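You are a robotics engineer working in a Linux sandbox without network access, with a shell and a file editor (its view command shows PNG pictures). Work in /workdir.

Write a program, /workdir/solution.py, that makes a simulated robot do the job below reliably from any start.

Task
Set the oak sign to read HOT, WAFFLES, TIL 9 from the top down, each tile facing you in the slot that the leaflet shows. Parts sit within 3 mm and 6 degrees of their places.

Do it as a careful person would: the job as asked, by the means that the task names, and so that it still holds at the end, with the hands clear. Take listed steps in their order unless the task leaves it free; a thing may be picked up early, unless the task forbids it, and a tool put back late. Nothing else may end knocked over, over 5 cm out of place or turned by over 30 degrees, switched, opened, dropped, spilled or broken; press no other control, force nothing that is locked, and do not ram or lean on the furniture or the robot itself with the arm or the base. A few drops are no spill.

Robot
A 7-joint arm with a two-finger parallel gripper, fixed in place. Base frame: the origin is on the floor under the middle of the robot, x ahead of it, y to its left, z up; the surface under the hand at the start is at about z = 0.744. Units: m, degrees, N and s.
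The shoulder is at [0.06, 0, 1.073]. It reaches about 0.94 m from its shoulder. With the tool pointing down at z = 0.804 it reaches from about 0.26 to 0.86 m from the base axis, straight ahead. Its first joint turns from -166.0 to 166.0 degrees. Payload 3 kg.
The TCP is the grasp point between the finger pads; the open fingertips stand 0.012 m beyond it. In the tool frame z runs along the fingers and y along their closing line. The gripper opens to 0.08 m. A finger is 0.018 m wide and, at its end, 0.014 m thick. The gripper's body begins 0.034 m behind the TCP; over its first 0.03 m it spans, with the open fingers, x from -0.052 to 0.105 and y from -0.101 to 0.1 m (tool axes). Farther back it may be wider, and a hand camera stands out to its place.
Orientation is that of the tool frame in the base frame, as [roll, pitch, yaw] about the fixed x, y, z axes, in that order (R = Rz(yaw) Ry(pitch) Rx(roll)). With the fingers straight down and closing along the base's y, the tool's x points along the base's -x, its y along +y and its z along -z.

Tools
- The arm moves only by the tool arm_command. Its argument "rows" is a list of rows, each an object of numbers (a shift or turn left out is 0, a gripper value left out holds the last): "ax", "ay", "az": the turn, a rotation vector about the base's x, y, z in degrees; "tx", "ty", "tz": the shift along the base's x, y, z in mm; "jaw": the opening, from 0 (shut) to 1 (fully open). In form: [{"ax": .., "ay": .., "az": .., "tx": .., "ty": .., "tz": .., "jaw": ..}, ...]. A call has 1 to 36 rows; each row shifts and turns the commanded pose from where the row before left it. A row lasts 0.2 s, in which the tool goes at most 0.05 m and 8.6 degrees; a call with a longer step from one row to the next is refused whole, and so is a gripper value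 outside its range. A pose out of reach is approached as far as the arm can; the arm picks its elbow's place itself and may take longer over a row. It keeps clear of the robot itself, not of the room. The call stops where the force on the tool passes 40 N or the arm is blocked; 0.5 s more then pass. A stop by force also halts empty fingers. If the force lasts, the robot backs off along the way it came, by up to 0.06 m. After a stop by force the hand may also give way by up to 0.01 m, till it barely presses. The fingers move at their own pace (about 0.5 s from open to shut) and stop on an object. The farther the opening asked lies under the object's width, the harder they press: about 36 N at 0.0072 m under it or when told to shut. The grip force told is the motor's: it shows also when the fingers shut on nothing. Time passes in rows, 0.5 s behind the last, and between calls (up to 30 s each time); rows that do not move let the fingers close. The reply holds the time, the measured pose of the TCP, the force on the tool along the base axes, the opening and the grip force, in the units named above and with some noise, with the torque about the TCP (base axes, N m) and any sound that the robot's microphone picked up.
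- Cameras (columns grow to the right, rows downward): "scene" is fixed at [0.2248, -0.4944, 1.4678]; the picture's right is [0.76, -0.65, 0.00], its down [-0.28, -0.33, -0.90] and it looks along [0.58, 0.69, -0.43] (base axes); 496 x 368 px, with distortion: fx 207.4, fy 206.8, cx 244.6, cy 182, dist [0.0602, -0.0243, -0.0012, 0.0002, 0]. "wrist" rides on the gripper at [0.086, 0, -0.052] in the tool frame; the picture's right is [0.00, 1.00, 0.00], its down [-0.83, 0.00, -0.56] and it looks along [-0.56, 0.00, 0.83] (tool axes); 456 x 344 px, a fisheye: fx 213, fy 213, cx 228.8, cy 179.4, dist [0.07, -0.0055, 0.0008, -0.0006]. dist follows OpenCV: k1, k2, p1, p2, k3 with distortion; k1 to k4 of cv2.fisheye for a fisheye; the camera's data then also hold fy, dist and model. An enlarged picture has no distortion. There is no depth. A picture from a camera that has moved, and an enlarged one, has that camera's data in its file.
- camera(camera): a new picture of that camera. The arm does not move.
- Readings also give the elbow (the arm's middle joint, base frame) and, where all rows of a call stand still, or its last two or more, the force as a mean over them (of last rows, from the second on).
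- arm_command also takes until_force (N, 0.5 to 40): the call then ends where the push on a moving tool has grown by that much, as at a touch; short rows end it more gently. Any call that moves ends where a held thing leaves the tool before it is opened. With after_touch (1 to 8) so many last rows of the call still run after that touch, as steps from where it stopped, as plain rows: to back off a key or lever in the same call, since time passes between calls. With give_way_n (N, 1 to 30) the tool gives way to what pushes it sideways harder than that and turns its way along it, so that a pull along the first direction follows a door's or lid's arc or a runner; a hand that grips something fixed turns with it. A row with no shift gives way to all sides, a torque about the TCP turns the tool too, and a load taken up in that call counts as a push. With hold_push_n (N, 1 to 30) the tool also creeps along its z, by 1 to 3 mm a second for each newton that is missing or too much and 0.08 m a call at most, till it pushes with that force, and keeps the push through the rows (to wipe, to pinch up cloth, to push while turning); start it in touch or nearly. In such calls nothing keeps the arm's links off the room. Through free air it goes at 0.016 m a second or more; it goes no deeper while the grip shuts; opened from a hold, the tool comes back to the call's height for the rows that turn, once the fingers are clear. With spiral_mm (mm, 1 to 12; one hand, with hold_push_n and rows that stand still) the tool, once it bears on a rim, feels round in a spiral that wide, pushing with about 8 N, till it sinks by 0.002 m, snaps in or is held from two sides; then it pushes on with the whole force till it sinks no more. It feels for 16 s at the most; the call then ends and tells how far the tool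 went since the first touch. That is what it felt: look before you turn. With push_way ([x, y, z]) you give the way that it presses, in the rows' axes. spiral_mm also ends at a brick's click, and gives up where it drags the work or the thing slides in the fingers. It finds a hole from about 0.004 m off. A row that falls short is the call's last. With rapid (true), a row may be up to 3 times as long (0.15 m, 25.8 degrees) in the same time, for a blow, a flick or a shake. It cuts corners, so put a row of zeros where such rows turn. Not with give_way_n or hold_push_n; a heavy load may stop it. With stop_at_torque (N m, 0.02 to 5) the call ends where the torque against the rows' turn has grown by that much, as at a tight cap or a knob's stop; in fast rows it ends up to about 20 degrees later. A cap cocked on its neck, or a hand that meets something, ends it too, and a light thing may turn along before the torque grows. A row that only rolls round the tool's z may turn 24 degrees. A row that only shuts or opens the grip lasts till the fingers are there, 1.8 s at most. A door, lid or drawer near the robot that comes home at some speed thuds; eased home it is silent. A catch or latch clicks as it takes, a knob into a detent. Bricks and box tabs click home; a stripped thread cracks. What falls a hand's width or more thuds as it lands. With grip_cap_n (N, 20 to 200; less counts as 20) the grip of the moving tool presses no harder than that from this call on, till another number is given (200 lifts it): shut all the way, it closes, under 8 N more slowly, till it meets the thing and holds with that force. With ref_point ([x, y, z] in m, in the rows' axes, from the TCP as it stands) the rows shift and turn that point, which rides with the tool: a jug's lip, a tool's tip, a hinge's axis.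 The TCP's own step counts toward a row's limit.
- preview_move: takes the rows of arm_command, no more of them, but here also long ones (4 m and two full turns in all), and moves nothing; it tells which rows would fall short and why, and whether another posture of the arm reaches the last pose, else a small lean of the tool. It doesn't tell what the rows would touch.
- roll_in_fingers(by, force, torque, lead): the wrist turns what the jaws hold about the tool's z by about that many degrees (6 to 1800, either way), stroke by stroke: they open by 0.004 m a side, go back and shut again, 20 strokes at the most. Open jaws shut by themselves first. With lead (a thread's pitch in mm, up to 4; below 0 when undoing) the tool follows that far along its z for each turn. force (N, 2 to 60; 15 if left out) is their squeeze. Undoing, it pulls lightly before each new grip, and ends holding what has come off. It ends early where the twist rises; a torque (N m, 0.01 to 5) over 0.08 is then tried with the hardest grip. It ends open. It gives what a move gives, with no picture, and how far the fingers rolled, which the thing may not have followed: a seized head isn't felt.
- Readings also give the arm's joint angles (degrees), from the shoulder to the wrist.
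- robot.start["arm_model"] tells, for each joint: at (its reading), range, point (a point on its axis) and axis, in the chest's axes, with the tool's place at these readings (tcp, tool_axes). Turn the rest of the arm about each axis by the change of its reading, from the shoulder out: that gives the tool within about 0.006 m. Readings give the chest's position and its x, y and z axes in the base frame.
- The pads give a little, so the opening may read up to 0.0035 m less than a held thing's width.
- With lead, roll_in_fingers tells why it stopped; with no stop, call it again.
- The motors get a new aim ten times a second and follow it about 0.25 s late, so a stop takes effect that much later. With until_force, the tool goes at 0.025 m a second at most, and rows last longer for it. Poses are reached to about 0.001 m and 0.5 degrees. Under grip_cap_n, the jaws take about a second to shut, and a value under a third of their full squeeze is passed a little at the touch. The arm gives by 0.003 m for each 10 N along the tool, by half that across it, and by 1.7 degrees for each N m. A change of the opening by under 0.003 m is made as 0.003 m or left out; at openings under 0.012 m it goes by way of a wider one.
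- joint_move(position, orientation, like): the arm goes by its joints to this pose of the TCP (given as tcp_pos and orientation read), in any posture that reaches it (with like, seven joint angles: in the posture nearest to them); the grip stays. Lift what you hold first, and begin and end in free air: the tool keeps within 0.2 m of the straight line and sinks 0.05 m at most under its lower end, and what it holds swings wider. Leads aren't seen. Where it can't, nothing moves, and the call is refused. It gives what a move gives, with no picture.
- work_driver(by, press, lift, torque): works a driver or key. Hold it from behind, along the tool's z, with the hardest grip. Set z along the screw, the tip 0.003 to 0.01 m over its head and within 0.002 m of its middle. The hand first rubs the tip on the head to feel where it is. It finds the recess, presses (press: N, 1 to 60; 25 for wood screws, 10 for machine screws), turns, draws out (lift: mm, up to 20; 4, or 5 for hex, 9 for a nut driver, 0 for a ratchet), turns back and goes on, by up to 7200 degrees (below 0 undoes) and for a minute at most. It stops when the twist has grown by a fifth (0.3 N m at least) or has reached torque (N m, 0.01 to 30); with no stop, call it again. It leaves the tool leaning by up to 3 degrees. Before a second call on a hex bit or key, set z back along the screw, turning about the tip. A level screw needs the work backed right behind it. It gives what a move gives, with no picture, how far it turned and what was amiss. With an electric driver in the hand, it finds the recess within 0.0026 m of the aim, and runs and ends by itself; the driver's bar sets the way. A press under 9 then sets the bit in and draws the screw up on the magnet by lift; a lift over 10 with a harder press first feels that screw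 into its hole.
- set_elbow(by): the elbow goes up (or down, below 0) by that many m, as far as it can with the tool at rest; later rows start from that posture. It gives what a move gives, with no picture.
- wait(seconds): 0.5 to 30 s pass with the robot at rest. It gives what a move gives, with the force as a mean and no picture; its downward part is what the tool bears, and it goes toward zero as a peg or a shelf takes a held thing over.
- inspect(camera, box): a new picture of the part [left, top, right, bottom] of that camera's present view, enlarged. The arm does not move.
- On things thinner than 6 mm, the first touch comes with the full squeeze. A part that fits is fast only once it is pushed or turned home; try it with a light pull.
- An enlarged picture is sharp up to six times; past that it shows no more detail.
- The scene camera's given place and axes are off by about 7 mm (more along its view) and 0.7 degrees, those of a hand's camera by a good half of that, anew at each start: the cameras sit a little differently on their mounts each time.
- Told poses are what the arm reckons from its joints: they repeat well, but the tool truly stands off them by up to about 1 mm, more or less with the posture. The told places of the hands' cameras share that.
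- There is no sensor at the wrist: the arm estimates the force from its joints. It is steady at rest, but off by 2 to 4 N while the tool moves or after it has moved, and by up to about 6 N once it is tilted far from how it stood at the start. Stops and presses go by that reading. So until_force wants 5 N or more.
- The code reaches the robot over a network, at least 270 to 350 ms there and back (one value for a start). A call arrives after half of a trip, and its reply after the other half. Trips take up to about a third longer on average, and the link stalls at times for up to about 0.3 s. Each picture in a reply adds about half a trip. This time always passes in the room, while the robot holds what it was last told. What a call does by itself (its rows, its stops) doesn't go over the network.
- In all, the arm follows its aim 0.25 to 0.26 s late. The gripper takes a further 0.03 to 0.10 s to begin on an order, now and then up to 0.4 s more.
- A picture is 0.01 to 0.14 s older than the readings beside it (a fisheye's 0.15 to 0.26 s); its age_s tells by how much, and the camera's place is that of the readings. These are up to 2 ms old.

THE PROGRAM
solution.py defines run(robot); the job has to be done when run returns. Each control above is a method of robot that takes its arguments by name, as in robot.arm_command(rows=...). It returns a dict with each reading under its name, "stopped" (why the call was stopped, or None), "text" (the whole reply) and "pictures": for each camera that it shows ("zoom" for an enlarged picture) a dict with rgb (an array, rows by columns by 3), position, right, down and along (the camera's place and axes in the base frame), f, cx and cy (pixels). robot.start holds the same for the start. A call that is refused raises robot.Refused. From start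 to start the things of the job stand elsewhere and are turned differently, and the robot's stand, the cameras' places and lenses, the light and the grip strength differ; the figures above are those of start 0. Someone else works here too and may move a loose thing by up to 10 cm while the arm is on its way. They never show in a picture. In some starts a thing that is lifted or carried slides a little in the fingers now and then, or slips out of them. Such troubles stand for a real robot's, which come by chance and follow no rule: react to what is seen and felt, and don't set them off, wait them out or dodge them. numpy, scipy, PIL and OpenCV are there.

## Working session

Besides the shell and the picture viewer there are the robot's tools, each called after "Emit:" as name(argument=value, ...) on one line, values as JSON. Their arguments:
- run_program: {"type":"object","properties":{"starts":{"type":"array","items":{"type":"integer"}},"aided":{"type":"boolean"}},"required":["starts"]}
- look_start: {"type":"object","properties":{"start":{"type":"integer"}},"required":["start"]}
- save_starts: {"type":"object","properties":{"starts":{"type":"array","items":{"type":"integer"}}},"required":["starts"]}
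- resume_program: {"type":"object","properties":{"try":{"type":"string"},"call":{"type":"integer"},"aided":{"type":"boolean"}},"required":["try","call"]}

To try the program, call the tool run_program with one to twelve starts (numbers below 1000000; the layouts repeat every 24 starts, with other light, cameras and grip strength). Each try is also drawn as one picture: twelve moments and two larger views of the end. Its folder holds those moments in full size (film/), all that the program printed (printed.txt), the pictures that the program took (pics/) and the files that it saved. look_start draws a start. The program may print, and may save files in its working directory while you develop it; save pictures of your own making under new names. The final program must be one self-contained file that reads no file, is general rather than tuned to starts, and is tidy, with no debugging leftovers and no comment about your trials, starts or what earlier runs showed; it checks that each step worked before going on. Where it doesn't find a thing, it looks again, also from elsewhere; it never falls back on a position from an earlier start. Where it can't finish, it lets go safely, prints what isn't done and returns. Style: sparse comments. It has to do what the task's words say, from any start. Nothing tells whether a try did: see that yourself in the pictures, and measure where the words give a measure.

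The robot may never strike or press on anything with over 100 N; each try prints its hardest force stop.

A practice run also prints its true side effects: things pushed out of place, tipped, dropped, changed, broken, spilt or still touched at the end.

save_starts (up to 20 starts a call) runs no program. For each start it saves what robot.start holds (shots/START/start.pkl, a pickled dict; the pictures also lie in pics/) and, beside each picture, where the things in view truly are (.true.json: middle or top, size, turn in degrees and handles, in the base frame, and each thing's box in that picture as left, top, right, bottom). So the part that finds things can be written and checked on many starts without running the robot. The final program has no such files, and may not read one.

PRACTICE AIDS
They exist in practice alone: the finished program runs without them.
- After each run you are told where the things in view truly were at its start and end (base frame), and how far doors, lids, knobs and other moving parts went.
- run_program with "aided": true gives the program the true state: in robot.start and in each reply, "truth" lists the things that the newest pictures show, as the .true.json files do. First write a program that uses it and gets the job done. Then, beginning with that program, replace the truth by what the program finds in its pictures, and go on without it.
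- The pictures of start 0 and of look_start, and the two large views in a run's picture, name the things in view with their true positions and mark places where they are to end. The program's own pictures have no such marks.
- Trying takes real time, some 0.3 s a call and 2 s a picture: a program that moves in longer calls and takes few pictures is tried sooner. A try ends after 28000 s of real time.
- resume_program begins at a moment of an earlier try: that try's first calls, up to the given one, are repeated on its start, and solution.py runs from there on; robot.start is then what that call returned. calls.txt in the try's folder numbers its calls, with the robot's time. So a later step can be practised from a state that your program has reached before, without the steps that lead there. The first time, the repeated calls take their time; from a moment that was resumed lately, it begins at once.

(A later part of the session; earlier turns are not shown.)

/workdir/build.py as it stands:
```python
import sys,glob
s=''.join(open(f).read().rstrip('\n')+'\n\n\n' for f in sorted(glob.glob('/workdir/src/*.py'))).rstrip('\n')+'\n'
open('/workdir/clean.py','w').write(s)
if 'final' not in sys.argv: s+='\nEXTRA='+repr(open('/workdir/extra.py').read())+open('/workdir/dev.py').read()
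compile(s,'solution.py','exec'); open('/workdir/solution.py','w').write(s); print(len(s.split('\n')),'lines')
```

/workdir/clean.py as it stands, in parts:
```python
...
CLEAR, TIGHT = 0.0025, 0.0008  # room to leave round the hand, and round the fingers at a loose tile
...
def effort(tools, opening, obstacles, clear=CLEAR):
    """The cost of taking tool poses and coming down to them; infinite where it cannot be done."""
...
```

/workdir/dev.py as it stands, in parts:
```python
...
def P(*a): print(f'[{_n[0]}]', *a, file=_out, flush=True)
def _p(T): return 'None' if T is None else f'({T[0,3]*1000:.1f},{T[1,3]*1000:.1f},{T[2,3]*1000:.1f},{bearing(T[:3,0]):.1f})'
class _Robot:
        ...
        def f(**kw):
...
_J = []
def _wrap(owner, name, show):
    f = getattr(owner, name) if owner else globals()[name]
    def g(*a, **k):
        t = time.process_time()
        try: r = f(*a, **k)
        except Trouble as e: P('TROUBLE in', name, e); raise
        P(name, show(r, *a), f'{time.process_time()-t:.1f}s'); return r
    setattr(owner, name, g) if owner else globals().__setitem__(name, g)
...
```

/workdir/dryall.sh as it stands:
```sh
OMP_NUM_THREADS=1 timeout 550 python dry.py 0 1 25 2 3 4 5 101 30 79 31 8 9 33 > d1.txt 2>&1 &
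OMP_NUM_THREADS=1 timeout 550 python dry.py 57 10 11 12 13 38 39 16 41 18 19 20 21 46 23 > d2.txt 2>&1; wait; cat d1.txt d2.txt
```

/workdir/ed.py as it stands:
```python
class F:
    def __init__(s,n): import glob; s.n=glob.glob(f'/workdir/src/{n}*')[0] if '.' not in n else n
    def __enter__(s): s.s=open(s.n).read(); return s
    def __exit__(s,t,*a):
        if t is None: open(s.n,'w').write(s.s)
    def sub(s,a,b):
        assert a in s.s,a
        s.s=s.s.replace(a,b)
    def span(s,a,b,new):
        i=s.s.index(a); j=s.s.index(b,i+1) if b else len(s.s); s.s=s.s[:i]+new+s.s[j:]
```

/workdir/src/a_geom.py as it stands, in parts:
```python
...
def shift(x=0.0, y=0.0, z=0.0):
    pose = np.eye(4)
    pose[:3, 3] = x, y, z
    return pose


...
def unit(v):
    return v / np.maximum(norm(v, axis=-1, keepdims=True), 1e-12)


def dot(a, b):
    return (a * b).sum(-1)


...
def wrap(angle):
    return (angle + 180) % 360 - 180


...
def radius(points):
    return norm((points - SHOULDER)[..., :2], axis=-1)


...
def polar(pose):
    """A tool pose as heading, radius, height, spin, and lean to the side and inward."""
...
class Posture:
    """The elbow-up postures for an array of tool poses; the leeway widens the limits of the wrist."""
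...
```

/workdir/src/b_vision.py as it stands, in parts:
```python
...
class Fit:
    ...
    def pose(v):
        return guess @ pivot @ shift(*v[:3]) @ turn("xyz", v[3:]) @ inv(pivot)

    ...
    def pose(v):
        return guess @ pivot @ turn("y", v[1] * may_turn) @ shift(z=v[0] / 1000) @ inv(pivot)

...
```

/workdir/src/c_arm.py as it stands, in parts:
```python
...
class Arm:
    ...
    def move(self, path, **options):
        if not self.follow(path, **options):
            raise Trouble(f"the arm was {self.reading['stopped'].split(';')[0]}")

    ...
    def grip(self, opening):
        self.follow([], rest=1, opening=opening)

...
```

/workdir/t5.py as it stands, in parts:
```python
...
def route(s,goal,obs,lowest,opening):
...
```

```bash
cd /workdir && diff <(sed -n '/^class Posture/,/^def clearance/p' src_bak18/a_geom.py) <(sed -n '/^class Posture/,/^def clearance/p' src/a_geom.py); python - <<'EOF'
from ed import F
with F('a') as f:
    f.sub("    return np.array([heading, radius(pose[:3, 3]), pose[2, 3], wrap(spin + 135) - 135, *lean[:2]])","    unwound = -135 - Posture(pose[None]).roll[0]\n    return np.array([heading, radius(pose[:3, 3]), pose[2, 3], unwound + wrap(spin - unwound), *lean[:2]])")
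    f.sub("np.minimum(0.3, 1.55 - 2.5 * abs(aside)))","np.clip(1.55 - 2.5 * abs(aside), 0, 0.3))")
with F('e') as f:
    f.span("                sideways = np.cross","                if total.min() < least:\n                    best, least = tools.reshape","""                outward = dot(unit(tools[..., :2, 3]), tools[..., :2, 2])
                total = costs[batch, None] + rest_costs + (1 + outward) ** 2 + effort(shift(z=0.001) @ tools, opening, obstacles, TIGHT)
""")
EOF
python build.py; (OMP_NUM_THREADS=1 timeout 560 python dry2.py 1 > d1.txt 2>&1 &  OMP_NUM_THREADS=1 timeout 560 python dry2.py 2 > d2.txt 2>&1; wait); cat d1.txt d2.txt | grep left | cut -c1-200
```

```text
11,13c11,14
<             forward = unit(np.cross(z, np.cross(up, ahead)))
<             aside = np.cross(z, forward)
<             out = unit(np.maximum(dot(fore, forward), 0.3)[:, None] * forward + dot(fore, aside)[:, None] * aside)
---
>             left = np.cross(up, ahead)
>             under, aside = np.cross(left, fore), dot(z, left)[:, None]
>             flexed = np.maximum(dot(z, under)[:, None], np.minimum(0.3, 1.55 - 2.5 * abs(aside)))
>             out = unit(np.cross(z, flexed * left - aside * under))
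28c29
<         excess = np.max([abs(self.roll) - ROLL_RANGE, -22 - bend, bend - 150, skew - 11.5, tilt - 56.5], axis=0)
---
>         excess = np.max([abs(self.roll) - ROLL_RANGE, -22 - bend, bend - 150, skew - 11.5, tilt - 92], axis=0)
1949 lines
0 1000 left 3 r=0.71 z=23 x-47 FLAT x27 UP(r0.54 lean 33,54) y90 (park rack2) 9 cpu 2
1 1001 left 13 r=0.64 z=22 drag10/-15/lean-0 x0 FLAT x27 UP(r0.43 lean -49,40) y90 (park rack4) O cpu 4
25 1025 left 11 r=0.79 z=22 x0 FLAT x27 UP(r0.47 lean -51,37) y90 (park rack4) E cpu 3
2 1002 left 9 r=0.51 z=3 z-0 FLAT x27 UP(r0.50 lean 63,5) y90 (park rack0) E cpu 3
3 1003 left 5 r=0.57 z=3 x27 UP(r0.46 lean 61,14) y90 (park rack2) F cpu 2
4 1004 left 11 r=0.79 z=22 x-14 FLAT x0 FLAT x27 UP(r0.46 lean -49,-40) y90 (park rack4) E cpu 3
5 1005 left 7 r=0.67 z=22 drag14/-15/lean-0 z-0 FLAT x27 UP(r0.42 lean 38,50) y90 (park rack8) L cpu 4
101 1101 left 4 r=0.66 z=22 z0 FLAT x27 UP(r0.41 lean 49,40) y90 (park rack2) T cpu 3
30 1030 left 6 r=0.62 z=3 x27 UP(r0.47 lean 49,-40) y82 (park rack1) E cpu 3
31 1031 left 13 r=0.72 z=3 z-0 FLAT x27 UP(r0.46 lean -43,46) y90 (park rack0) O cpu 4
8 1008 left 5 r=0.62 z=3 x27 UP(r0.53 lean -49,39) y90 (park rack2) S cpu 3
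9 1009 left 11 r=0.83 z=3 A loose A could not be picked up. cpu 1
33 1033 left 9 r=0.68 z=3 z0 FLAT x27 UP(r0.44 lean 62,11) y90 (park rack4) W cpu 3
57 1057 left 12 r=0.38 z=22 x0 FLAT x27 UP(r0.51 lean 26,58) y90 (park rack8) T cpu 3
10 1010 left 10 r=0.76 z=22 z-0 FLAT x27 UP(r0.54 lean -61,16) y90 (park rack4) F cpu 3
11 1011 left 5 r=0.63 z=3 x27 UP(r0.51 lean 12,62) y90 (park rack2) E cpu 3
12 1012 left 11 r=0.91 z=3 A loose L could not be picked up. cpu 1
13 1013 left 3 r=0.56 z=22 x0 FLAT x27 UP(r0.42 lean -58,25) y90 (park rack7) 9 cpu 4
38 1038 left 7 r=0.51 z=3 x15 UP(r0.44 lean 75,5) y90 (park rack1) E cpu 3
39 1039 left 8 r=0.63 z=3 x27 UP(r0.42 lean 47,-42) y90 (park rack4) F cpu 3
16 1016 left 9 r=0.71 z=3 A loose S could not be picked up. cpu 3
41 1041 left 13 r=0.73 z=3 z0 FLAT x27 UP(r0.48 lean 52,-36) ynan (park rack4) H cpu 3
18 1018 left 13 r=0.51 z=3 x15 UP(r0.52 lean 57,-49) y63 (park stand1) H cpu 2
19 1019 left 5 r=0.57 z=3 A loose S could not be picked up. cpu 3
20 1020 left 12 r=0.56 z=3 z-0 FLAT x27 UP(r0.57 lean -48,41) y90 (park rack4) O cpu 4
21 1021 left 3 r=0.74 z=22 x27 UP(r0.74 lean 63,-7) y90 (park rack2) I cpu 2
46 1046 left 1 r=0.64 z=3 x27 UP(r0.54 lean -24,58) ynan (park rack2) I cpu 3
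23 1023 left 4 r=0.73 z=3 z-0 FLAT x27 UP(r0.45 lean 48,40) y90 (park rack2) 9 cpu 3
0 2000 left 4 r=0.80 z=3 x14 FLAT x27 UP(r0.47 lean 63,0) y90 (park rack2) I cpu 2
1 2001 left 1 r=0.40 z=3 z-0 FLAT x15 UP(r0.42 lean -75,-3) y90 (park rack7) 9 cpu 3
25 2025 left 7 r=0.57 z=3 x15 UP(r0.51 lean -71,-24) y90 (park rack4) L cpu 2
2 2002 left 12 r=0.47 z=3 x47 UP(r0.50 lean 28,33) y90 (park rack4) O cpu 3
3 2003 left 12 r=0.66 z=22 z0 FLAT x27 UP(r0.44 lean 62,12) y90 (park rack4) O cpu 3
4 2004 left 10 r=0.77 z=3 z0 FLAT z-0 FLAT z-0 FLAT x14 UP(r0.46 lean -58,-48) y90 (park rack4) F cpu 4
5 2005 left 5 r=0.74 z=22 x27 UP(r0.44 lean 39,50) y90 (park rack8) W cpu 3
101 2101 left 6 r=0.56 z=3 A loose E could not be picked up. cpu 3
30 2030 left 1 r=0.76 z=22 z-0 FLAT x27 UP(r0.61 lean 58,-24) y90 (park rack1) I cpu 3
31 2031 left 9 r=0.83 z=3 x-15 FLAT x27 UP(r0.46 lean -43,46) y90 (park rack4) S+16 cpu 4
8 2008 left 10 r=0.60 z=3 x27 UP(r0.51 lean 52,-35) y90 (park rack4) F cpu 3
9 2009 left 13 r=0.78 z=3 x-27 FLAT x27 UP(r0.39 lean 27,57) y90 (park rack8) T cpu 4
33 2033 left 13 r=0.84 z=3 A loose T could not be picked up. cpu 1
57 2057 left 10 r=0.70 z=22 z0 FLAT x27 UP(r0.50 lean 26,57) ynan (park rack8) F cpu 3
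10 2010 left 11 r=0.93 z=3 A loose L could not be picked up. cpu 1
11 2011 left 10 r=0.84 z=3 A loose W could not be picked up. cpu 1
12 2012 left 13 r=0.80 z=3 x-15 FLAT x27 UP(r0.47 lean 59,22) y90 (park rack4) H cpu 3
13 2013 left 7 r=0.65 z=22 z0 FLAT x27 UP(r0.41 lean -57,27) y90 (park rack4) A cpu 4
38 2038 left 14 r=0.49 z=3 x27 UP(r0.44 lean 57,27) y90 (park rack4) H cpu 3
39 2039 left 13 r=0.62 z=22 drag76/-30/lean0 z-0 FLAT x27 UP(r0.42 lean 59,-23) y90 (park rack4) H cpu 5
16 2016 left 3 r=0.74 z=22 x27 UP(r0.59 lean 60,-20) y90 (park rack2) [2:62/27] T cpu 2
41 2041 left 8 r=0.87 z=3 x37 FLAT x27 UP(r0.48 lean 52,-36) y75 (park rack4) A cpu 3
18 2018 left 5 r=0.58 z=3 z-0 FLAT x27 UP(r0.48 lean 63,1) x51 UP(r0.65 lean -27,29) y90 (park rack4) F cpu 5
19 2019 left 5 r=0.61 z=22 z-0 FLAT x27 UP(r0.48 lean 61,16) y90 (park rack2) S cpu 3
20 2020 left 1 r=0.69 z=22 x27 UP(r0.59 lean 63,-4) y90 (park rack5) I cpu 2
21 2021 left 11 r=0.77 z=22 x0 FLAT x27 UP(r0.76 lean 59,-23) ynan (park rack4) F cpu 3
46 2046 left 4 r=0.71 z=22 x0 FLAT x27 UP(r0.56 lean -38,51) y90 (park rack2) L cpu 3
23 2023 left 7 r=0.64 z=22 A loose S could not be picked up. cpu 3
```

```bash
cd /workdir && cat > extra_drop.py <<'EOF'
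_tr = Arm.travel; _st = {}
def _travel(s, goal, obstacles, lowest, opening=None):
    J = _J[0]
    if _st.get('J') is not J: _st.update(J=J, rng=np.random.default_rng(int(abs(s.lens.light.sum())) % 99991), seen=set())
    if s.held is not None and J.target is not None and J.target not in _st['seen']:
        _st['seen'].add(J.target)
        if len(_st['seen']) % 4 == 2:
            path = s.route(goal, obstacles, lowest, opening); k = _st['rng'].integers(2, len(path))
            s.move(path[:k]); P('TROUBLE TESTDROP', J.tile.letter, s.pose[:3, 3] * 1000); s.grip(0.03); s.grip(0)
    return _tr(s, goal, obstacles, lowest, opening)
Arm.travel = _travel
_wrap(Job, 'draw_along', lambda r, s, a, b: f'LOOSE DRAG {polar(a)} {_p(a)} {_p(b)}')
EOF
cp extra_drop.py extra.py; python build.py; sh dryall.sh | cut -c1-200
```

```text
1949 lines
0 [1:120/0] H T O L F A E W F S L [1:121/-0] I 9 T | missing [] off [0, 0, 0] 381s cpu 13
1 H O T A E F S F W L I L T 9 | missing [] off [0, 0, 0] 288s cpu 7
25 H O T A E F F L S W I L T 9 | missing [] off [0, 0, 0] 287s cpu 8
2 [1:128/0] H T O L F A E F W S L [1:129/0] I 9 T | missing [] off [0, 0, 0] 395s cpu 11
3 [S:54/0] [2:34/-27] T H O L W F A S E F 9 T L I [2:34/27] [S:56/-0] | missing [] off [2, 0, 0] 354s cpu 14
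4 [S:61/0] O [1:109/0] H T A E F F L S W L I T 9 [1:110/0] [S:64/0] | missing [] off [2, 0, 0] 349s cpu 12
5 [1:109/0] H O T A E F F S L W I L T 9 [1:110/-0] | missing [] off [0, 0, 0] 347s cpu 10
101 [S:103/0] [2:101/0] T O H W S L F A E F 9 T L I [2:101/-0] [S:106/-0] | missing [] off [2, 0, 0] 386s cpu 17
30 [S:65/0] [2:117/0] T [1:75/0] H O L [2:30/-27] W F S A E F [2:30/0] 9 L T [1:76/-0] I [2:119/0] [S:67/0] | missing [] off [2, 0, 50] 453s cpu 19
79 The H or its slot is out of reach. O T The A or its slot is out of reach. The F or its slot is out of reach. The L or its slot is out of reach. The E or its slot is out of reach. S W I-23 9 T | mis
31 H O T A E F S+16 F W L I L T 9 | missing [] off [0, 0, 0] 310s cpu 7
8 [1:87/0] H T O L F A E F W S L [1:88/-0] I 9 T | missing [] off [0, 0, 0] 348s cpu 11
9 O H T A E F F S L W I L T 9 | missing [] off [0, 0, 0] 317s cpu 8
33 [S:87/0] [1:75/0] H T O L F W A S E F L 9 I T [1:76/-0] [S:90/0] | missing [] off [2, 0, 0] 418s cpu 13
57 [1:54/0] H O T A E F F L S W I L T 9 [1:55/-0] | missing [] off [0, 0, 0] 346s cpu 12
10 T H O L W F A S+16 E F 9 L T I | missing [] off [0, 0, 0] 404s cpu 7
11 [1:76/0] H [2:30/0] T O L W F S F A E L 9 [1:77/0] I T [2:31/-0] | missing [] off [0, 0, 0] 412s cpu 12
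12 [S:49/-18] [2:54/27] T H O L F W A E S F 9 L T I [2:55/-27] [S:51/19] | missing [] off [2, 0, 0] 367s cpu 12
13 O T H S F E W A F L T I 9 L | missing [] off [0, 0, 0] 297s cpu 7
38 [S:85/0] [1:81/0] H T O L F A W E F S L 9 [1:81/-0] I T [S:87/0] | missing [] off [2, 0, 0] 368s cpu 17
39 T H O W-16 L S F F E A 9 L T I | missing [] off [0, 0, 0] 356s cpu 8
16 [S:48/-27] [2:62/-27] T [1:47/0] H O L W S+23 F F E A 9 L [2:62/27] T [1:48/0] I [S:50/28] | missing [] off [2, 0, 0] 433s cpu 15
41 [S:65/0] [2:75/0] T [1:67/0] H O L F W A S E F 9 L T I [2:76/0] [1:68/0] [S:67/0] | missing [] off [2, 0, 0] 406s cpu 15
18 [S:24/-27] [2:76/0] T+16 [1:81/0] H O L F W A S+23 E F 9 L T I [2:77/-0] [1:81/0] [S:25/28] | missing [] off [2, 0, 0] 432s cpu 12
19 [1:85/0] H [2:47/0] T O L F W-16 A E F S L 9 [1:86/0] I T [2:48/0] | missing [] off [0, 0, 0] 378s cpu 12
20 T H O L F W A S E F 9 L T I | missing [] off [0, 0, 0] 336s cpu 7
21 [1:90/0] H O T A F E L F S W L I T 9 [1:91/0] | missing [] off [0, 0, 0] 322s cpu 9
46 [S:80/0] T H O-23 L W F S A E F 9 L T I [S:83/-0] | missing [] off [2, 0, 0] 486s cpu 13
23 [S:85/0] H T O L F W A S E F L 9 I T [S:87/-0] | missing [] off [2, 0, 0] 390s cpu 11
```

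Emit:
run_program(starts=[0,1,2,9,12,13,19,20,23,25], aided=true)

```text
start 0: the program ran to its end; ended at 1261 s after 562 calls; force stops 0; side effects: none; picture: runs/019_start0/film.png
truly, at the start (base frame, m): oak sign stand middle [0.747, 0.021, 0.796], turned -27.0 degrees; letter a tile middle [0.765, -0.311, 0.779], turned 105.0 degrees; letter e tile middle [0.75, -0.257, 0.779], turned 105.0 degrees; letter f tile middle [0.736, -0.203, 0.779], turned 105.0 degrees; letter f tile middle [0.832, -0.293, 0.779], turned 105.0 degrees; letter h tile middle [0.818, -0.239, 0.779], turned 105.0 degrees; letter i tile middle [0.804, -0.185, 0.779], turned 105.0 degrees; letter l tile middle [0.9, -0.276, 0.779], turned 105.0 degrees; letter l tile middle [0.886, -0.221, 0.779], turned 105.0 degrees; letter o tile middle [0.585, 0.258, 0.779], turned 84.0 degrees; letter s tile middle [0.596, 0.37, 0.779], turned 84.0 degrees; letter t tile middle [0.655, 0.251, 0.779], turned 84.0 degrees; letter t tile middle [0.66, 0.307, 0.779], turned 84.0 degrees; letter w tile middle [0.666, 0.363, 0.779], turned 84.0 degrees; number nine tile middle [0.73, 0.3, 0.779], turned 84.0 degrees; waffle sign leaflet middle [0.387, 0.153, 0.877], turned 96.0 degrees
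truly, at the end (base frame, m): oak sign stand middle [0.747, 0.021, 0.796], turned -27.0 degrees; letter a tile middle [0.663, 0.05, 0.823], turned -27.0 degrees; letter e tile middle [0.82, -0.029, 0.823], turned -27.0 degrees; letter f tile middle [0.742, 0.01, 0.823], turned -27.0 degrees; letter f tile middle [0.702, 0.03, 0.823], turned -27.0 degrees; letter h tile middle [0.725, 0.075, 0.865], turned -27.0 degrees; letter i tile middle [0.68, -0.014, 0.781], turned -27.0 degrees; letter l tile middle [0.781, -0.01, 0.823], turned -27.0 degrees; letter l tile middle [0.719, -0.034, 0.781], turned -27.0 degrees; letter o tile middle [0.764, 0.055, 0.865], turned -27.0 degrees; letter s tile middle [0.622, 0.276, 0.781], turned -69.0 degrees; letter t tile middle [0.803, 0.035, 0.865], turned -27.0 degrees; letter t tile middle [0.653, 0.194, 0.747], turned 70.0 degrees; letter w tile middle [0.624, 0.07, 0.823], turned -27.0 degrees; number nine tile middle [0.73, 0.3, 0.779], turned 84.0 degrees; waffle sign leaflet middle [0.387, 0.153, 0.877], turned 96.0 degrees
Trying again: a tile slipped out of the fingers.
A loose T could not be picked up.
Trying again: a tile slipped out of the fingers.
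Trying again: a tile slipped out of the fingers.
A loose S could not be picked up.
Trying again: a tile slipped out of the fingers.
Trying again: the fingers did not find what they were to hold.
Trying again: a tile slipped out of the fingers.
A loose 9 could not be picked up.
Not done: S in row 2, slot 7.
Not done: T in row 3, slot 2.
Not done: 9 in row 3, slot 6.

start 1: the program ran to its end; ended at 761 s after 357 calls; force stops 0; side effects: none; picture: runs/019_start1/film.png
truly, at the start (base frame, m): oak sign stand middle [0.494, -0.316, 0.8], turned 178.0 degrees; letter a tile middle [0.808, -0.077, 0.783], turned -121.0 degrees; letter e tile middle [0.779, -0.125, 0.783], turned -121.0 degrees; letter f tile middle [0.75, -0.173, 0.783], turned -121.0 degrees; letter f tile middle [0.748, -0.041, 0.783], turned -121.0 degrees; letter h tile middle [0.719, -0.089, 0.783], turned -121.0 degrees; letter i tile middle [0.69, -0.137, 0.783], turned -121.0 degrees; letter l tile middle [0.688, -0.005, 0.783], turned -121.0 degrees; letter l tile middle [0.659, -0.053, 0.783], turned -121.0 degrees; letter o tile middle [0.395, -0.563, 0.783], turned -134.0 degrees; letter s tile middle [0.317, -0.643, 0.783], turned -134.0 degrees; letter t tile middle [0.345, -0.514, 0.783], turned -134.0 degrees; letter t tile middle [0.306, -0.554, 0.783], turned -134.0 degrees; letter w tile middle [0.267, -0.594, 0.783], turned -134.0 degrees; number nine tile middle [0.256, -0.505, 0.783], turned -134.0 degrees; number six tile middle [0.295, -0.465, 0.783], turned -134.0 degrees
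truly, at the end (base frame, m): oak sign stand middle [0.494, -0.316, 0.8], turned 178.0 degrees; letter a tile middle [0.582, -0.307, 0.827], turned 178.0 degrees; letter e tile middle [0.407, -0.301, 0.827], turned 178.0 degrees; letter f tile middle [0.584, -0.153, 0.751], turned -155.0 degrees; letter f tile middle [0.538, -0.305, 0.827], turned 178.0 degrees; letter h tile middle [0.537, -0.355, 0.869], turned 178.0 degrees; letter i tile middle [0.54, -0.255, 0.785], turned 178.0 degrees; letter l tile middle [0.45, -0.302, 0.827], turned 178.0 degrees; letter l tile middle [0.496, -0.254, 0.785], turned 178.0 degrees; letter s tile middle [0.362, -0.299, 0.827], turned 178.0 degrees; letter t tile middle [0.449, -0.352, 0.869], turned 178.0 degrees; letter w tile middle [0.626, -0.308, 0.827], turned 178.0 degrees; number nine tile middle [0.408, -0.25, 0.785], turned 178.0 degrees; letter m tile middle [0.63, -0.101, 0.783], turned -121.0 degrees; number six tile middle [0.295, -0.465, 0.783], turned -134.0 degrees; tile holder middle [0.719, -0.089, 0.757], turned -121.0 degrees
Trying again: a tile slipped out of the fingers.
A loose O could not be picked up.
Trying again: a tile slipped out of the fingers.
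A loose F could not be picked up.
Trying again: a tile slipped out of the fingers.
Trying again: a tile slipped out of the fingers.
A loose T could not be picked up.
Not done: O in row 1, slot 4.
Not done: F in row 2, slot 4.
Not done: T in row 3, slot 2.

start 2: the program ran to its end; ended at 1346 s after 595 calls; force stops 0; side effects: none; picture: runs/019_start2/film.png
truly, at the start (base frame, m): oak sign stand middle [0.671, -0.229, 0.801], turned -98.0 degrees; letter a tile middle [0.566, -0.568, 0.784], turned 75.0 degrees; letter e tile middle [0.581, -0.514, 0.784], turned 75.0 degrees; letter f tile middle [0.595, -0.46, 0.784], turned 75.0 degrees; letter f tile middle [0.634, -0.587, 0.784], turned 75.0 degrees; letter h tile middle [0.648, -0.533, 0.784], turned 75.0 degrees; letter i tile middle [0.663, -0.479, 0.784], turned 75.0 degrees; letter l tile middle [0.701, -0.605, 0.784], turned 75.0 degrees; letter l tile middle [0.716, -0.551, 0.784], turned 75.0 degrees; letter o tile middle [0.625, 0.054, 0.784], turned 104.0 degrees; letter s tile middle [0.598, 0.163, 0.784], turned 104.0 degrees; letter t tile middle [0.693, 0.071, 0.784], turned 104.0 degrees; letter t tile middle [0.679, 0.126, 0.784], turned 104.0 degrees; letter w tile middle [0.666, 0.18, 0.784], turned 104.0 degrees; number nine tile middle [0.747, 0.143, 0.784], turned 104.0 degrees; waffle sign leaflet middle [0.403, 0.097, 0.882], turned 85.0 degrees
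truly, at the end (base frame, m): oak sign stand middle [0.671, -0.229, 0.801], turned -98.0 degrees; letter a tile middle [0.672, -0.14, 0.828], turned -98.0 degrees; letter e tile middle [0.647, -0.314, 0.828], turned -98.0 degrees; letter f tile middle [0.659, -0.228, 0.828], turned -98.0 degrees; letter f tile middle [0.666, -0.183, 0.828], turned -98.0 degrees; letter h tile middle [0.715, -0.191, 0.87], turned -98.0 degrees; letter i tile middle [0.616, -0.176, 0.786], turned -98.0 degrees; letter l tile middle [0.653, -0.27, 0.828], turned -98.0 degrees; letter l tile middle [0.61, -0.22, 0.786], turned -98.0 degrees; letter o tile middle [0.709, -0.235, 0.87], turned -99.0 degrees; letter s tile middle [0.64, -0.358, 0.828], turned -98.0 degrees; letter t tile middle [0.703, -0.278, 0.87], turned -98.0 degrees; letter t tile middle [0.622, -0.133, 0.786], turned -99.0 degrees; letter w tile middle [0.679, -0.097, 0.828], turned -98.0 degrees; number nine tile middle [0.597, -0.307, 0.786], turned -98.0 degrees; letter p tile middle [0.611, 0.109, 0.784], turned 104.0 degrees
Trying again: a tile slipped out of the fingers.
Trying again: a tile slipped out of the fingers.
Trying again: a tile slipped out of the fingers.
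Trying again: a tile slipped out of the fingers.

start 9: the program ran to its end; ended at 1484 s after 666 calls; force stops 0; side effects: none; picture: runs/019_start9/film.png
truly, at the start (base frame, m): oak sign stand middle [0.229, 0.504, 0.789], turned -145.0 degrees; letter a tile middle [0.042, 0.778, 0.773], turned -18.0 degrees; letter e tile middle [0.095, 0.76, 0.773], turned -18.0 degrees; letter f tile middle [0.148, 0.743, 0.773], turned -18.0 degrees; letter f tile middle [0.02, 0.711, 0.773], turned -18.0 degrees; letter h tile middle [0.073, 0.694, 0.773], turned -18.0 degrees; letter i tile middle [0.127, 0.677, 0.773], turned -18.0 degrees; letter l tile middle [-0.002, 0.644, 0.773], turned -18.0 degrees; letter l tile middle [0.052, 0.627, 0.773], turned -18.0 degrees; letter o tile middle [0.544, 0.498, 0.773], turned -67.0 degrees; letter s tile middle [0.588, 0.395, 0.773], turned -67.0 degrees; letter t tile middle [0.48, 0.471, 0.773], turned -67.0 degrees; letter t tile middle [0.502, 0.419, 0.773], turned -67.0 degrees; letter w tile middle [0.524, 0.367, 0.773], turned -67.0 degrees; number nine tile middle [0.437, 0.392, 0.773], turned -67.0 degrees; number six tile middle [0.416, 0.443, 0.773], turned -67.0 degrees
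truly, at the end (base frame, m): oak sign stand middle [0.229, 0.504, 0.789], turned -145.0 degrees; letter a tile middle [0.295, 0.564, 0.817], turned -145.0 degrees; letter e tile middle [0.15, 0.463, 0.817], turned -145.0 degrees; letter f tile middle [0.316, 0.259, 0.741], turned -2.0 degrees; letter f tile middle [0.258, 0.539, 0.817], turned -145.0 degrees; letter h tile middle [0.287, 0.498, 0.859], turned -144.0 degrees; letter i tile middle [0.229, 0.58, 0.775], turned -145.0 degrees; letter l tile middle [0.186, 0.489, 0.817], turned -145.0 degrees; letter l tile middle [0.193, 0.555, 0.775], turned -145.0 degrees; letter o tile middle [0.251, 0.473, 0.859], turned -145.0 degrees; letter s tile middle [0.114, 0.438, 0.817], turned -145.0 degrees; letter t tile middle [0.215, 0.448, 0.859], turned -145.0 degrees; letter t tile middle [0.265, 0.605, 0.775], turned -145.0 degrees; letter w tile middle [0.33, 0.589, 0.817], turned -145.0 degrees; letter m tile middle [0.105, 0.61, 0.773], turned -18.0 degrees; number six tile middle [0.415, 0.444, 0.773], turned -66.0 degrees
Trying again: a tile slipped out of the fingers.
A loose H was not found.
Trying again: a tile slipped out of the fingers.
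Trying again: a tile slipped out of the fingers.
A loose F was not found.
Trying again: a tile slipped out of the fingers.
Not done: F in row 2, slot 4.
Not done: 9 in row 3, slot 6.

start 12: the program ran to its end; ended at 1282 s after 551 calls; force stops 0; side effects: none; picture: runs/019_start12/film.png
truly, at the start (base frame, m): oak sign stand middle [0.795, -0.059, 0.792], turned 93.0 degrees; letter a tile middle [0.655, -0.452, 0.776], turned 116.0 degrees; letter e tile middle [0.63, -0.402, 0.776], turned 116.0 degrees; letter f tile middle [0.605, -0.352, 0.776], turned 116.0 degrees; letter f tile middle [0.717, -0.421, 0.776], turned 116.0 degrees; letter h tile middle [0.693, -0.371, 0.776], turned 116.0 degrees; letter i tile middle [0.668, -0.321, 0.776], turned 116.0 degrees; letter l tile middle [0.78, -0.39, 0.776], turned 116.0 degrees; letter l tile middle [0.755, -0.34, 0.776], turned 116.0 degrees; letter o tile middle [0.74, 0.176, 0.776], turned 119.0 degrees; letter s tile middle [0.686, 0.274, 0.776], turned 119.0 degrees; letter t tile middle [0.801, 0.209, 0.776], turned 119.0 degrees; letter t tile middle [0.774, 0.258, 0.776], turned 119.0 degrees; letter w tile middle [0.747, 0.307, 0.776], turned 119.0 degrees; number nine tile middle [0.836, 0.292, 0.776], turned 119.0 degrees; waffle sign leaflet middle [0.514, 0.173, 0.873], turned 106.0 degrees
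truly, at the end (base frame, m): oak sign stand middle [0.833, -0.108, 0.792], turned 99.0 degrees; letter a tile middle [0.858, -0.193, 0.82], turned 99.0 degrees; letter e tile middle [0.831, -0.019, 0.82], turned 99.0 degrees; letter f tile middle [0.825, -0.354, 0.744], turned 40.0 degrees; letter f tile middle [0.852, -0.15, 0.82], turned 99.0 degrees; letter h tile middle [0.802, -0.157, 0.862], turned 99.0 degrees; letter i tile middle [0.794, -0.306, 0.744], turned 104.0 degrees; letter l tile middle [0.838, -0.063, 0.82], turned 99.0 degrees; letter l tile middle [0.894, -0.099, 0.778], turned 99.0 degrees; letter o tile middle [0.795, -0.114, 0.862], turned 99.0 degrees; letter s tile middle [0.825, 0.024, 0.82], turned 99.0 degrees; letter t tile middle [0.789, -0.071, 0.862], turned 99.0 degrees; letter t tile middle [0.908, -0.185, 0.778], turned 99.0 degrees; letter w tile middle [0.865, -0.237, 0.82], turned 99.0 degrees; number nine tile middle [0.881, -0.012, 0.778], turned 99.0 degrees; number six tile middle [0.861, 0.251, 0.776], turned 122.0 degrees
Trying again: a tile slipped out of the fingers.
A loose H was not found.
Trying again: a tile slipped out of the fingers.
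Trying again: a tile slipped out of the fingers.
A loose F was not found.
Trying again: a tile slipped out of the fingers.
A loose I could not be picked up.
Trying again: the arm was stopped in row 7: the force on the tool changed by as much as was asked.
Not done: H in row 1, slot 3.
Not done: F in row 2, slot 4.
Not done: I in row 3, slot 3.

start 13: the program ran to its end; ended at 1043 s after 461 calls; force stops 1, the hardest at 60 N; side effects: none; picture: runs/019_start13/film.png
truly, at the start (base frame, m): oak sign stand middle [0.522, 0.325, 0.798], turned -105.0 degrees; letter a tile middle [0.261, 0.635, 0.782], turned -12.0 degrees; letter e tile middle [0.315, 0.623, 0.782], turned -12.0 degrees; letter f tile middle [0.37, 0.611, 0.782], turned -12.0 degrees; letter f tile middle [0.246, 0.566, 0.782], turned -12.0 degrees; letter h tile middle [0.3, 0.555, 0.782], turned -12.0 degrees; letter i tile middle [0.355, 0.543, 0.782], turned -12.0 degrees; letter l tile middle [0.231, 0.498, 0.782], turned -12.0 degrees; letter l tile middle [0.286, 0.486, 0.782], turned -12.0 degrees; letter o tile middle [0.727, 0.196, 0.782], turned -58.0 degrees; letter s tile middle [0.788, 0.101, 0.782], turned -58.0 degrees; letter t tile middle [0.668, 0.158, 0.782], turned -58.0 degrees; letter t tile middle [0.699, 0.111, 0.782], turned -58.0 degrees; letter w tile middle [0.729, 0.064, 0.782], turned -58.0 degrees; number nine tile middle [0.639, 0.073, 0.782], turned -58.0 degrees; letter m tile middle [0.34, 0.474, 0.782], turned -12.0 degrees
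truly, at the end (base frame, m): oak sign stand middle [0.522, 0.325, 0.798], turned -105.0 degrees; letter a tile middle [0.533, 0.413, 0.826], turned -105.0 degrees; letter e tile middle [0.41, 0.522, 0.771], turned -6.0 degrees; letter f tile middle [0.521, 0.371, 0.826], turned -105.0 degrees; letter f tile middle [0.51, 0.328, 0.826], turned -105.0 degrees; letter h tile middle [0.57, 0.358, 0.868], turned -105.0 degrees; letter i tile middle [0.473, 0.383, 0.784], turned -105.0 degrees; letter l tile middle [0.499, 0.286, 0.826], turned -105.0 degrees; letter l tile middle [0.462, 0.281, 0.785], turned 169.0 degrees; letter o tile middle [0.559, 0.316, 0.868], turned -105.0 degrees; letter s tile middle [0.477, 0.2, 0.826], turned -105.0 degrees; letter t tile middle [0.485, 0.426, 0.784], turned -105.0 degrees; letter t tile middle [0.548, 0.273, 0.868], turned -105.0 degrees; letter w tile middle [0.545, 0.456, 0.826], turned -105.0 degrees; number nine tile middle [0.44, 0.256, 0.784], turned -105.0 degrees; number six tile middle [0.609, 0.121, 0.782], turned -57.0 degrees
Trying again: a tile slipped out of the fingers.
Trying again: the fingers did not find what they were to hold.
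Trying again: a tile slipped out of the fingers.
A loose E was not found.
Trying again: a tile slipped out of the fingers.
A loose L was not found.
Not done: E in row 2, slot 6.
Not done: L in row 3, slot 4.

start 19: the program ran to its end; ended at 1234 s after 567 calls; force stops 0; side effects: none; picture: runs/019_start19/film.png
truly, at the start (base frame, m): oak sign stand middle [0.609, 0.453, 0.782], turned -124.0 degrees; letter a tile middle [0.743, 0.183, 0.766], turned 116.0 degrees; letter e tile middle [0.719, 0.234, 0.766], turned 116.0 degrees; letter f tile middle [0.695, 0.284, 0.766], turned 116.0 degrees; letter f tile middle [0.806, 0.214, 0.766], turned 116.0 degrees; letter h tile middle [0.782, 0.264, 0.766], turned 116.0 degrees; letter i tile middle [0.758, 0.315, 0.766], turned 116.0 degrees; letter l tile middle [0.869, 0.244, 0.766], turned 116.0 degrees; letter l tile middle [0.845, 0.294, 0.766], turned 116.0 degrees; letter o tile middle [0.371, 0.595, 0.766], turned 151.0 degrees; letter s tile middle [0.273, 0.65, 0.766], turned 151.0 degrees; letter t tile middle [0.405, 0.656, 0.766], turned 151.0 degrees; letter t tile middle [0.356, 0.683, 0.766], turned 151.0 degrees; letter w tile middle [0.308, 0.711, 0.766], turned 151.0 degrees; number nine tile middle [0.391, 0.744, 0.766], turned 151.0 degrees; waffle sign leaflet middle [0.164, 0.419, 0.863], turned 130.0 degrees
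truly, at the end (base frame, m): oak sign stand middle [0.609, 0.453, 0.782], turned -124.0 degrees; letter a tile middle [0.648, 0.533, 0.81], turned -124.0 degrees; letter e tile middle [0.549, 0.387, 0.81], turned -124.0 degrees; letter f tile middle [0.598, 0.459, 0.81], turned -124.0 degrees; letter f tile middle [0.623, 0.496, 0.81], turned -124.0 degrees; letter h tile middle [0.665, 0.468, 0.852], turned -124.0 degrees; letter i tile middle [0.582, 0.524, 0.768], turned -124.0 degrees; letter l tile middle [0.574, 0.423, 0.81], turned -124.0 degrees; letter l tile middle [0.557, 0.488, 0.768], turned -124.0 degrees; letter o tile middle [0.64, 0.431, 0.852], turned -124.0 degrees; letter s tile middle [0.525, 0.35, 0.81], turned -124.0 degrees; letter t tile middle [0.609, 0.637, 0.734], turned -34.0 degrees; letter t tile middle [0.615, 0.395, 0.852], turned -124.0 degrees; letter w tile middle [0.672, 0.569, 0.81], turned -124.0 degrees; number nine tile middle [0.508, 0.415, 0.768], turned -124.0 degrees; waffle sign leaflet middle [0.164, 0.419, 0.863], turned 130.0 degrees
Trying again: a tile slipped out of the fingers.
Trying again: a tile slipped out of the fingers.
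Trying again: a tile slipped out of the fingers.
Trying again: a tile slipped out of the fingers.
A loose T could not be picked up.
Not done: T in row 3, slot 2.

start 20: the program ran to its end; ended at 1180 s after 525 calls; force stops 2, the hardest at 48 N; side effects: none; picture: runs/019_start20/film.png
truly, at the start (base frame, m): oak sign stand middle [0.621, 0.441, 0.793], turned -7.0 degrees; letter a tile middle [0.761, 0.032, 0.777], turned 140.0 degrees; letter e tile middle [0.718, 0.068, 0.777], turned 140.0 degrees; letter f tile middle [0.675, 0.104, 0.777], turned 140.0 degrees; letter f tile middle [0.806, 0.085, 0.777], turned 140.0 degrees; letter h tile middle [0.763, 0.121, 0.777], turned 140.0 degrees; letter i tile middle [0.72, 0.157, 0.777], turned 140.0 degrees; letter l tile middle [0.851, 0.139, 0.777], turned 140.0 degrees; letter l tile middle [0.808, 0.175, 0.777], turned 140.0 degrees; letter o tile middle [0.366, 0.567, 0.777], turned 133.0 degrees; letter s tile middle [0.29, 0.649, 0.777], turned 133.0 degrees; letter t tile middle [0.417, 0.614, 0.777], turned 133.0 degrees; letter t tile middle [0.379, 0.655, 0.777], turned 133.0 degrees; letter w tile middle [0.341, 0.697, 0.777], turned 133.0 degrees; number nine tile middle [0.431, 0.703, 0.777], turned 133.0 degrees; waffle sign leaflet middle [0.272, 0.334, 0.874], turned 142.0 degrees
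truly, at the end (base frame, m): oak sign stand middle [0.621, 0.441, 0.793], turned -7.0 degrees; letter a tile middle [0.533, 0.44, 0.821], turned -7.0 degrees; letter e tile middle [0.707, 0.417, 0.821], turned -7.0 degrees; letter f tile middle [0.62, 0.429, 0.821], turned -7.0 degrees; letter f tile middle [0.576, 0.434, 0.821], turned -7.0 degrees; letter h tile middle [0.769, 0.283, 0.745], turned -152.0 degrees; letter i tile middle [0.74, 0.327, 0.754], turned 98.0 degrees; letter l tile middle [0.614, 0.379, 0.779], turned -7.0 degrees; letter l tile middle [0.664, 0.423, 0.821], turned -7.0 degrees; letter o tile middle [0.626, 0.479, 0.863], turned -8.0 degrees; letter s tile middle [0.75, 0.411, 0.821], turned -7.0 degrees; letter t tile middle [0.526, 0.39, 0.779], turned -8.0 degrees; letter t tile middle [0.67, 0.472, 0.863], turned -7.0 degrees; letter w tile middle [0.488, 0.446, 0.821], turned -7.0 degrees; number nine tile middle [0.701, 0.367, 0.779], turned -7.0 degrees; letter m tile middle [0.765, 0.21, 0.777], turned 140.0 degrees
Trying again: a tile slipped out of the fingers.
A loose H was not found.
Trying again: the tile cannot be brought to its slot as it is held.
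Trying again: a tile slipped out of the fingers.
Trying again: a tile slipped out of the fingers.
Trying again: the arm was stopped in row 1: the force on the tool passed its limit at 46 N (the readings are from after the stop).
Trying again: the arm was stopped in row 1: the force on the tool passed its limit at 48 N (the readings are from after the stop).
Trying again: a tile slipped out of the fingers.
A loose I was not found.
Not done: H in row 1, slot 3.
Not done: I in row 3, slot 3.

start 23: the program ran to its end; ended at 1001 s after 463 calls; force stops 2, the hardest at 40 N; side effects: none; picture: runs/019_start23/film.png
truly, at the start (base frame, m): oak sign stand middle [0.817, -0.025, 0.798], turned 5.0 degrees; letter a tile middle [0.572, -0.319, 0.781], turned 87.0 degrees; letter e tile middle [0.575, -0.263, 0.781], turned 87.0 degrees; letter f tile middle [0.578, -0.207, 0.781], turned 87.0 degrees; letter f tile middle [0.642, -0.323, 0.781], turned 87.0 degrees; letter h tile middle [0.645, -0.267, 0.781], turned 87.0 degrees; letter i tile middle [0.648, -0.211, 0.781], turned 87.0 degrees; letter l tile middle [0.711, -0.327, 0.781], turned 87.0 degrees; letter l tile middle [0.715, -0.272, 0.781], turned 87.0 degrees; letter o tile middle [0.58, 0.139, 0.781], turned 78.0 degrees; letter s tile middle [0.603, 0.249, 0.781], turned 78.0 degrees; letter t tile middle [0.649, 0.125, 0.781], turned 78.0 degrees; letter t tile middle [0.66, 0.18, 0.781], turned 78.0 degrees; letter w tile middle [0.671, 0.235, 0.781], turned 78.0 degrees; number nine tile middle [0.729, 0.166, 0.781], turned 78.0 degrees; waffle sign leaflet middle [0.393, 0.229, 0.878], turned 89.0 degrees
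truly, at the end (base frame, m): oak sign stand middle [0.791, -0.023, 0.798], turned 5.0 degrees; letter a tile middle [0.705, -0.042, 0.825], turned 5.0 degrees; letter e tile middle [0.88, -0.028, 0.825], turned 5.0 degrees; letter f tile middle [0.792, -0.035, 0.825], turned 5.0 degrees; letter f tile middle [0.749, -0.039, 0.825], turned 5.0 degrees; letter h tile middle [0.745, 0.011, 0.867], turned 5.0 degrees; letter i tile middle [0.752, -0.088, 0.783], turned 5.0 degrees; letter l tile middle [0.836, -0.031, 0.825], turned 5.0 degrees; letter l tile middle [0.796, -0.085, 0.783], turned 5.0 degrees; letter o tile middle [0.789, 0.014, 0.867], turned 5.0 degrees; letter s tile middle [0.924, -0.024, 0.825], turned 5.0 degrees; letter t tile middle [0.708, -0.092, 0.783], turned 5.0 degrees; letter t tile middle [0.832, 0.018, 0.867], turned 5.0 degrees; letter w tile middle [0.661, -0.046, 0.825], turned 5.0 degrees; number nine tile middle [0.884, -0.078, 0.783], turned 5.0 degrees; number six tile middle [0.717, 0.111, 0.781], turned 78.0 degrees
Trying again: a tile slipped out of the fingers.
Trying again: a tile slipped out of the fingers.
Trying again: a tile slipped out of the fingers.
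Trying again: a tile slipped out of the fingers.

start 25: the program ran to its end; ended at 1116 s after 501 calls; force stops 0; side effects: ls on the floor; picture: runs/019_start25/film.png
truly, at the start (base frame, m): oak sign stand middle [0.316, 0.494, 0.793], turned -92.0 degrees; letter a tile middle [0.077, 0.808, 0.776], turned -31.0 degrees; letter e tile middle [0.125, 0.779, 0.776], turned -31.0 degrees; letter f tile middle [0.173, 0.75, 0.776], turned -31.0 degrees; letter f tile middle [0.041, 0.748, 0.776], turned -31.0 degrees; letter h tile middle [0.089, 0.719, 0.776], turned -31.0 degrees; letter i tile middle [0.137, 0.69, 0.776], turned -31.0 degrees; letter l tile middle [0.005, 0.688, 0.776], turned -31.0 degrees; letter l tile middle [0.053, 0.659, 0.776], turned -31.0 degrees; letter o tile middle [0.563, 0.395, 0.776], turned -44.0 degrees; letter s tile middle [0.643, 0.317, 0.776], turned -44.0 degrees; letter t tile middle [0.514, 0.345, 0.776], turned -44.0 degrees; letter t tile middle [0.554, 0.306, 0.776], turned -44.0 degrees; letter w tile middle [0.594, 0.267, 0.776], turned -44.0 degrees; number nine tile middle [0.505, 0.256, 0.776], turned -44.0 degrees; number six tile middle [0.465, 0.295, 0.776], turned -44.0 degrees
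truly, at the end (base frame, m): oak sign stand middle [0.316, 0.494, 0.793], turned -92.0 degrees; letter a tile middle [0.307, 0.582, 0.82], turned -92.0 degrees; letter e tile middle [0.301, 0.406, 0.82], turned -92.0 degrees; letter f tile middle [0.305, 0.538, 0.82], turned -92.0 degrees; letter f tile middle [0.304, 0.494, 0.82], turned -92.0 degrees; letter h tile middle [0.355, 0.536, 0.862], turned -92.0 degrees; letter i tile middle [0.255, 0.54, 0.778], turned -92.0 degrees; letter l tile middle [0.302, 0.45, 0.82], turned -92.0 degrees; letter l tile middle [0.254, 0.496, 0.778], turned -92.0 degrees; letter o tile middle [0.354, 0.492, 0.862], turned -92.0 degrees; letter s tile middle [0.299, 0.362, 0.82], turned -92.0 degrees; letter t tile middle [0.257, 0.584, 0.778], turned -92.0 degrees; letter t tile middle [0.352, 0.448, 0.862], turned -93.0 degrees; letter w tile middle [0.308, 0.627, 0.82], turned -92.0 degrees; letter m tile middle [0.103, 0.633, 0.776], turned -31.0 degrees; number six tile middle [0.465, 0.295, 0.776], turned -44.0 degrees
Trying again: a tile slipped out of the fingers.
Trying again: a tile slipped out of the fingers.
Trying again: a tile slipped out of the fingers.
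A loose W was not found.
Trying again: a tile slipped out of the fingers.
Not done: 9 in row 3, slot 6.
```

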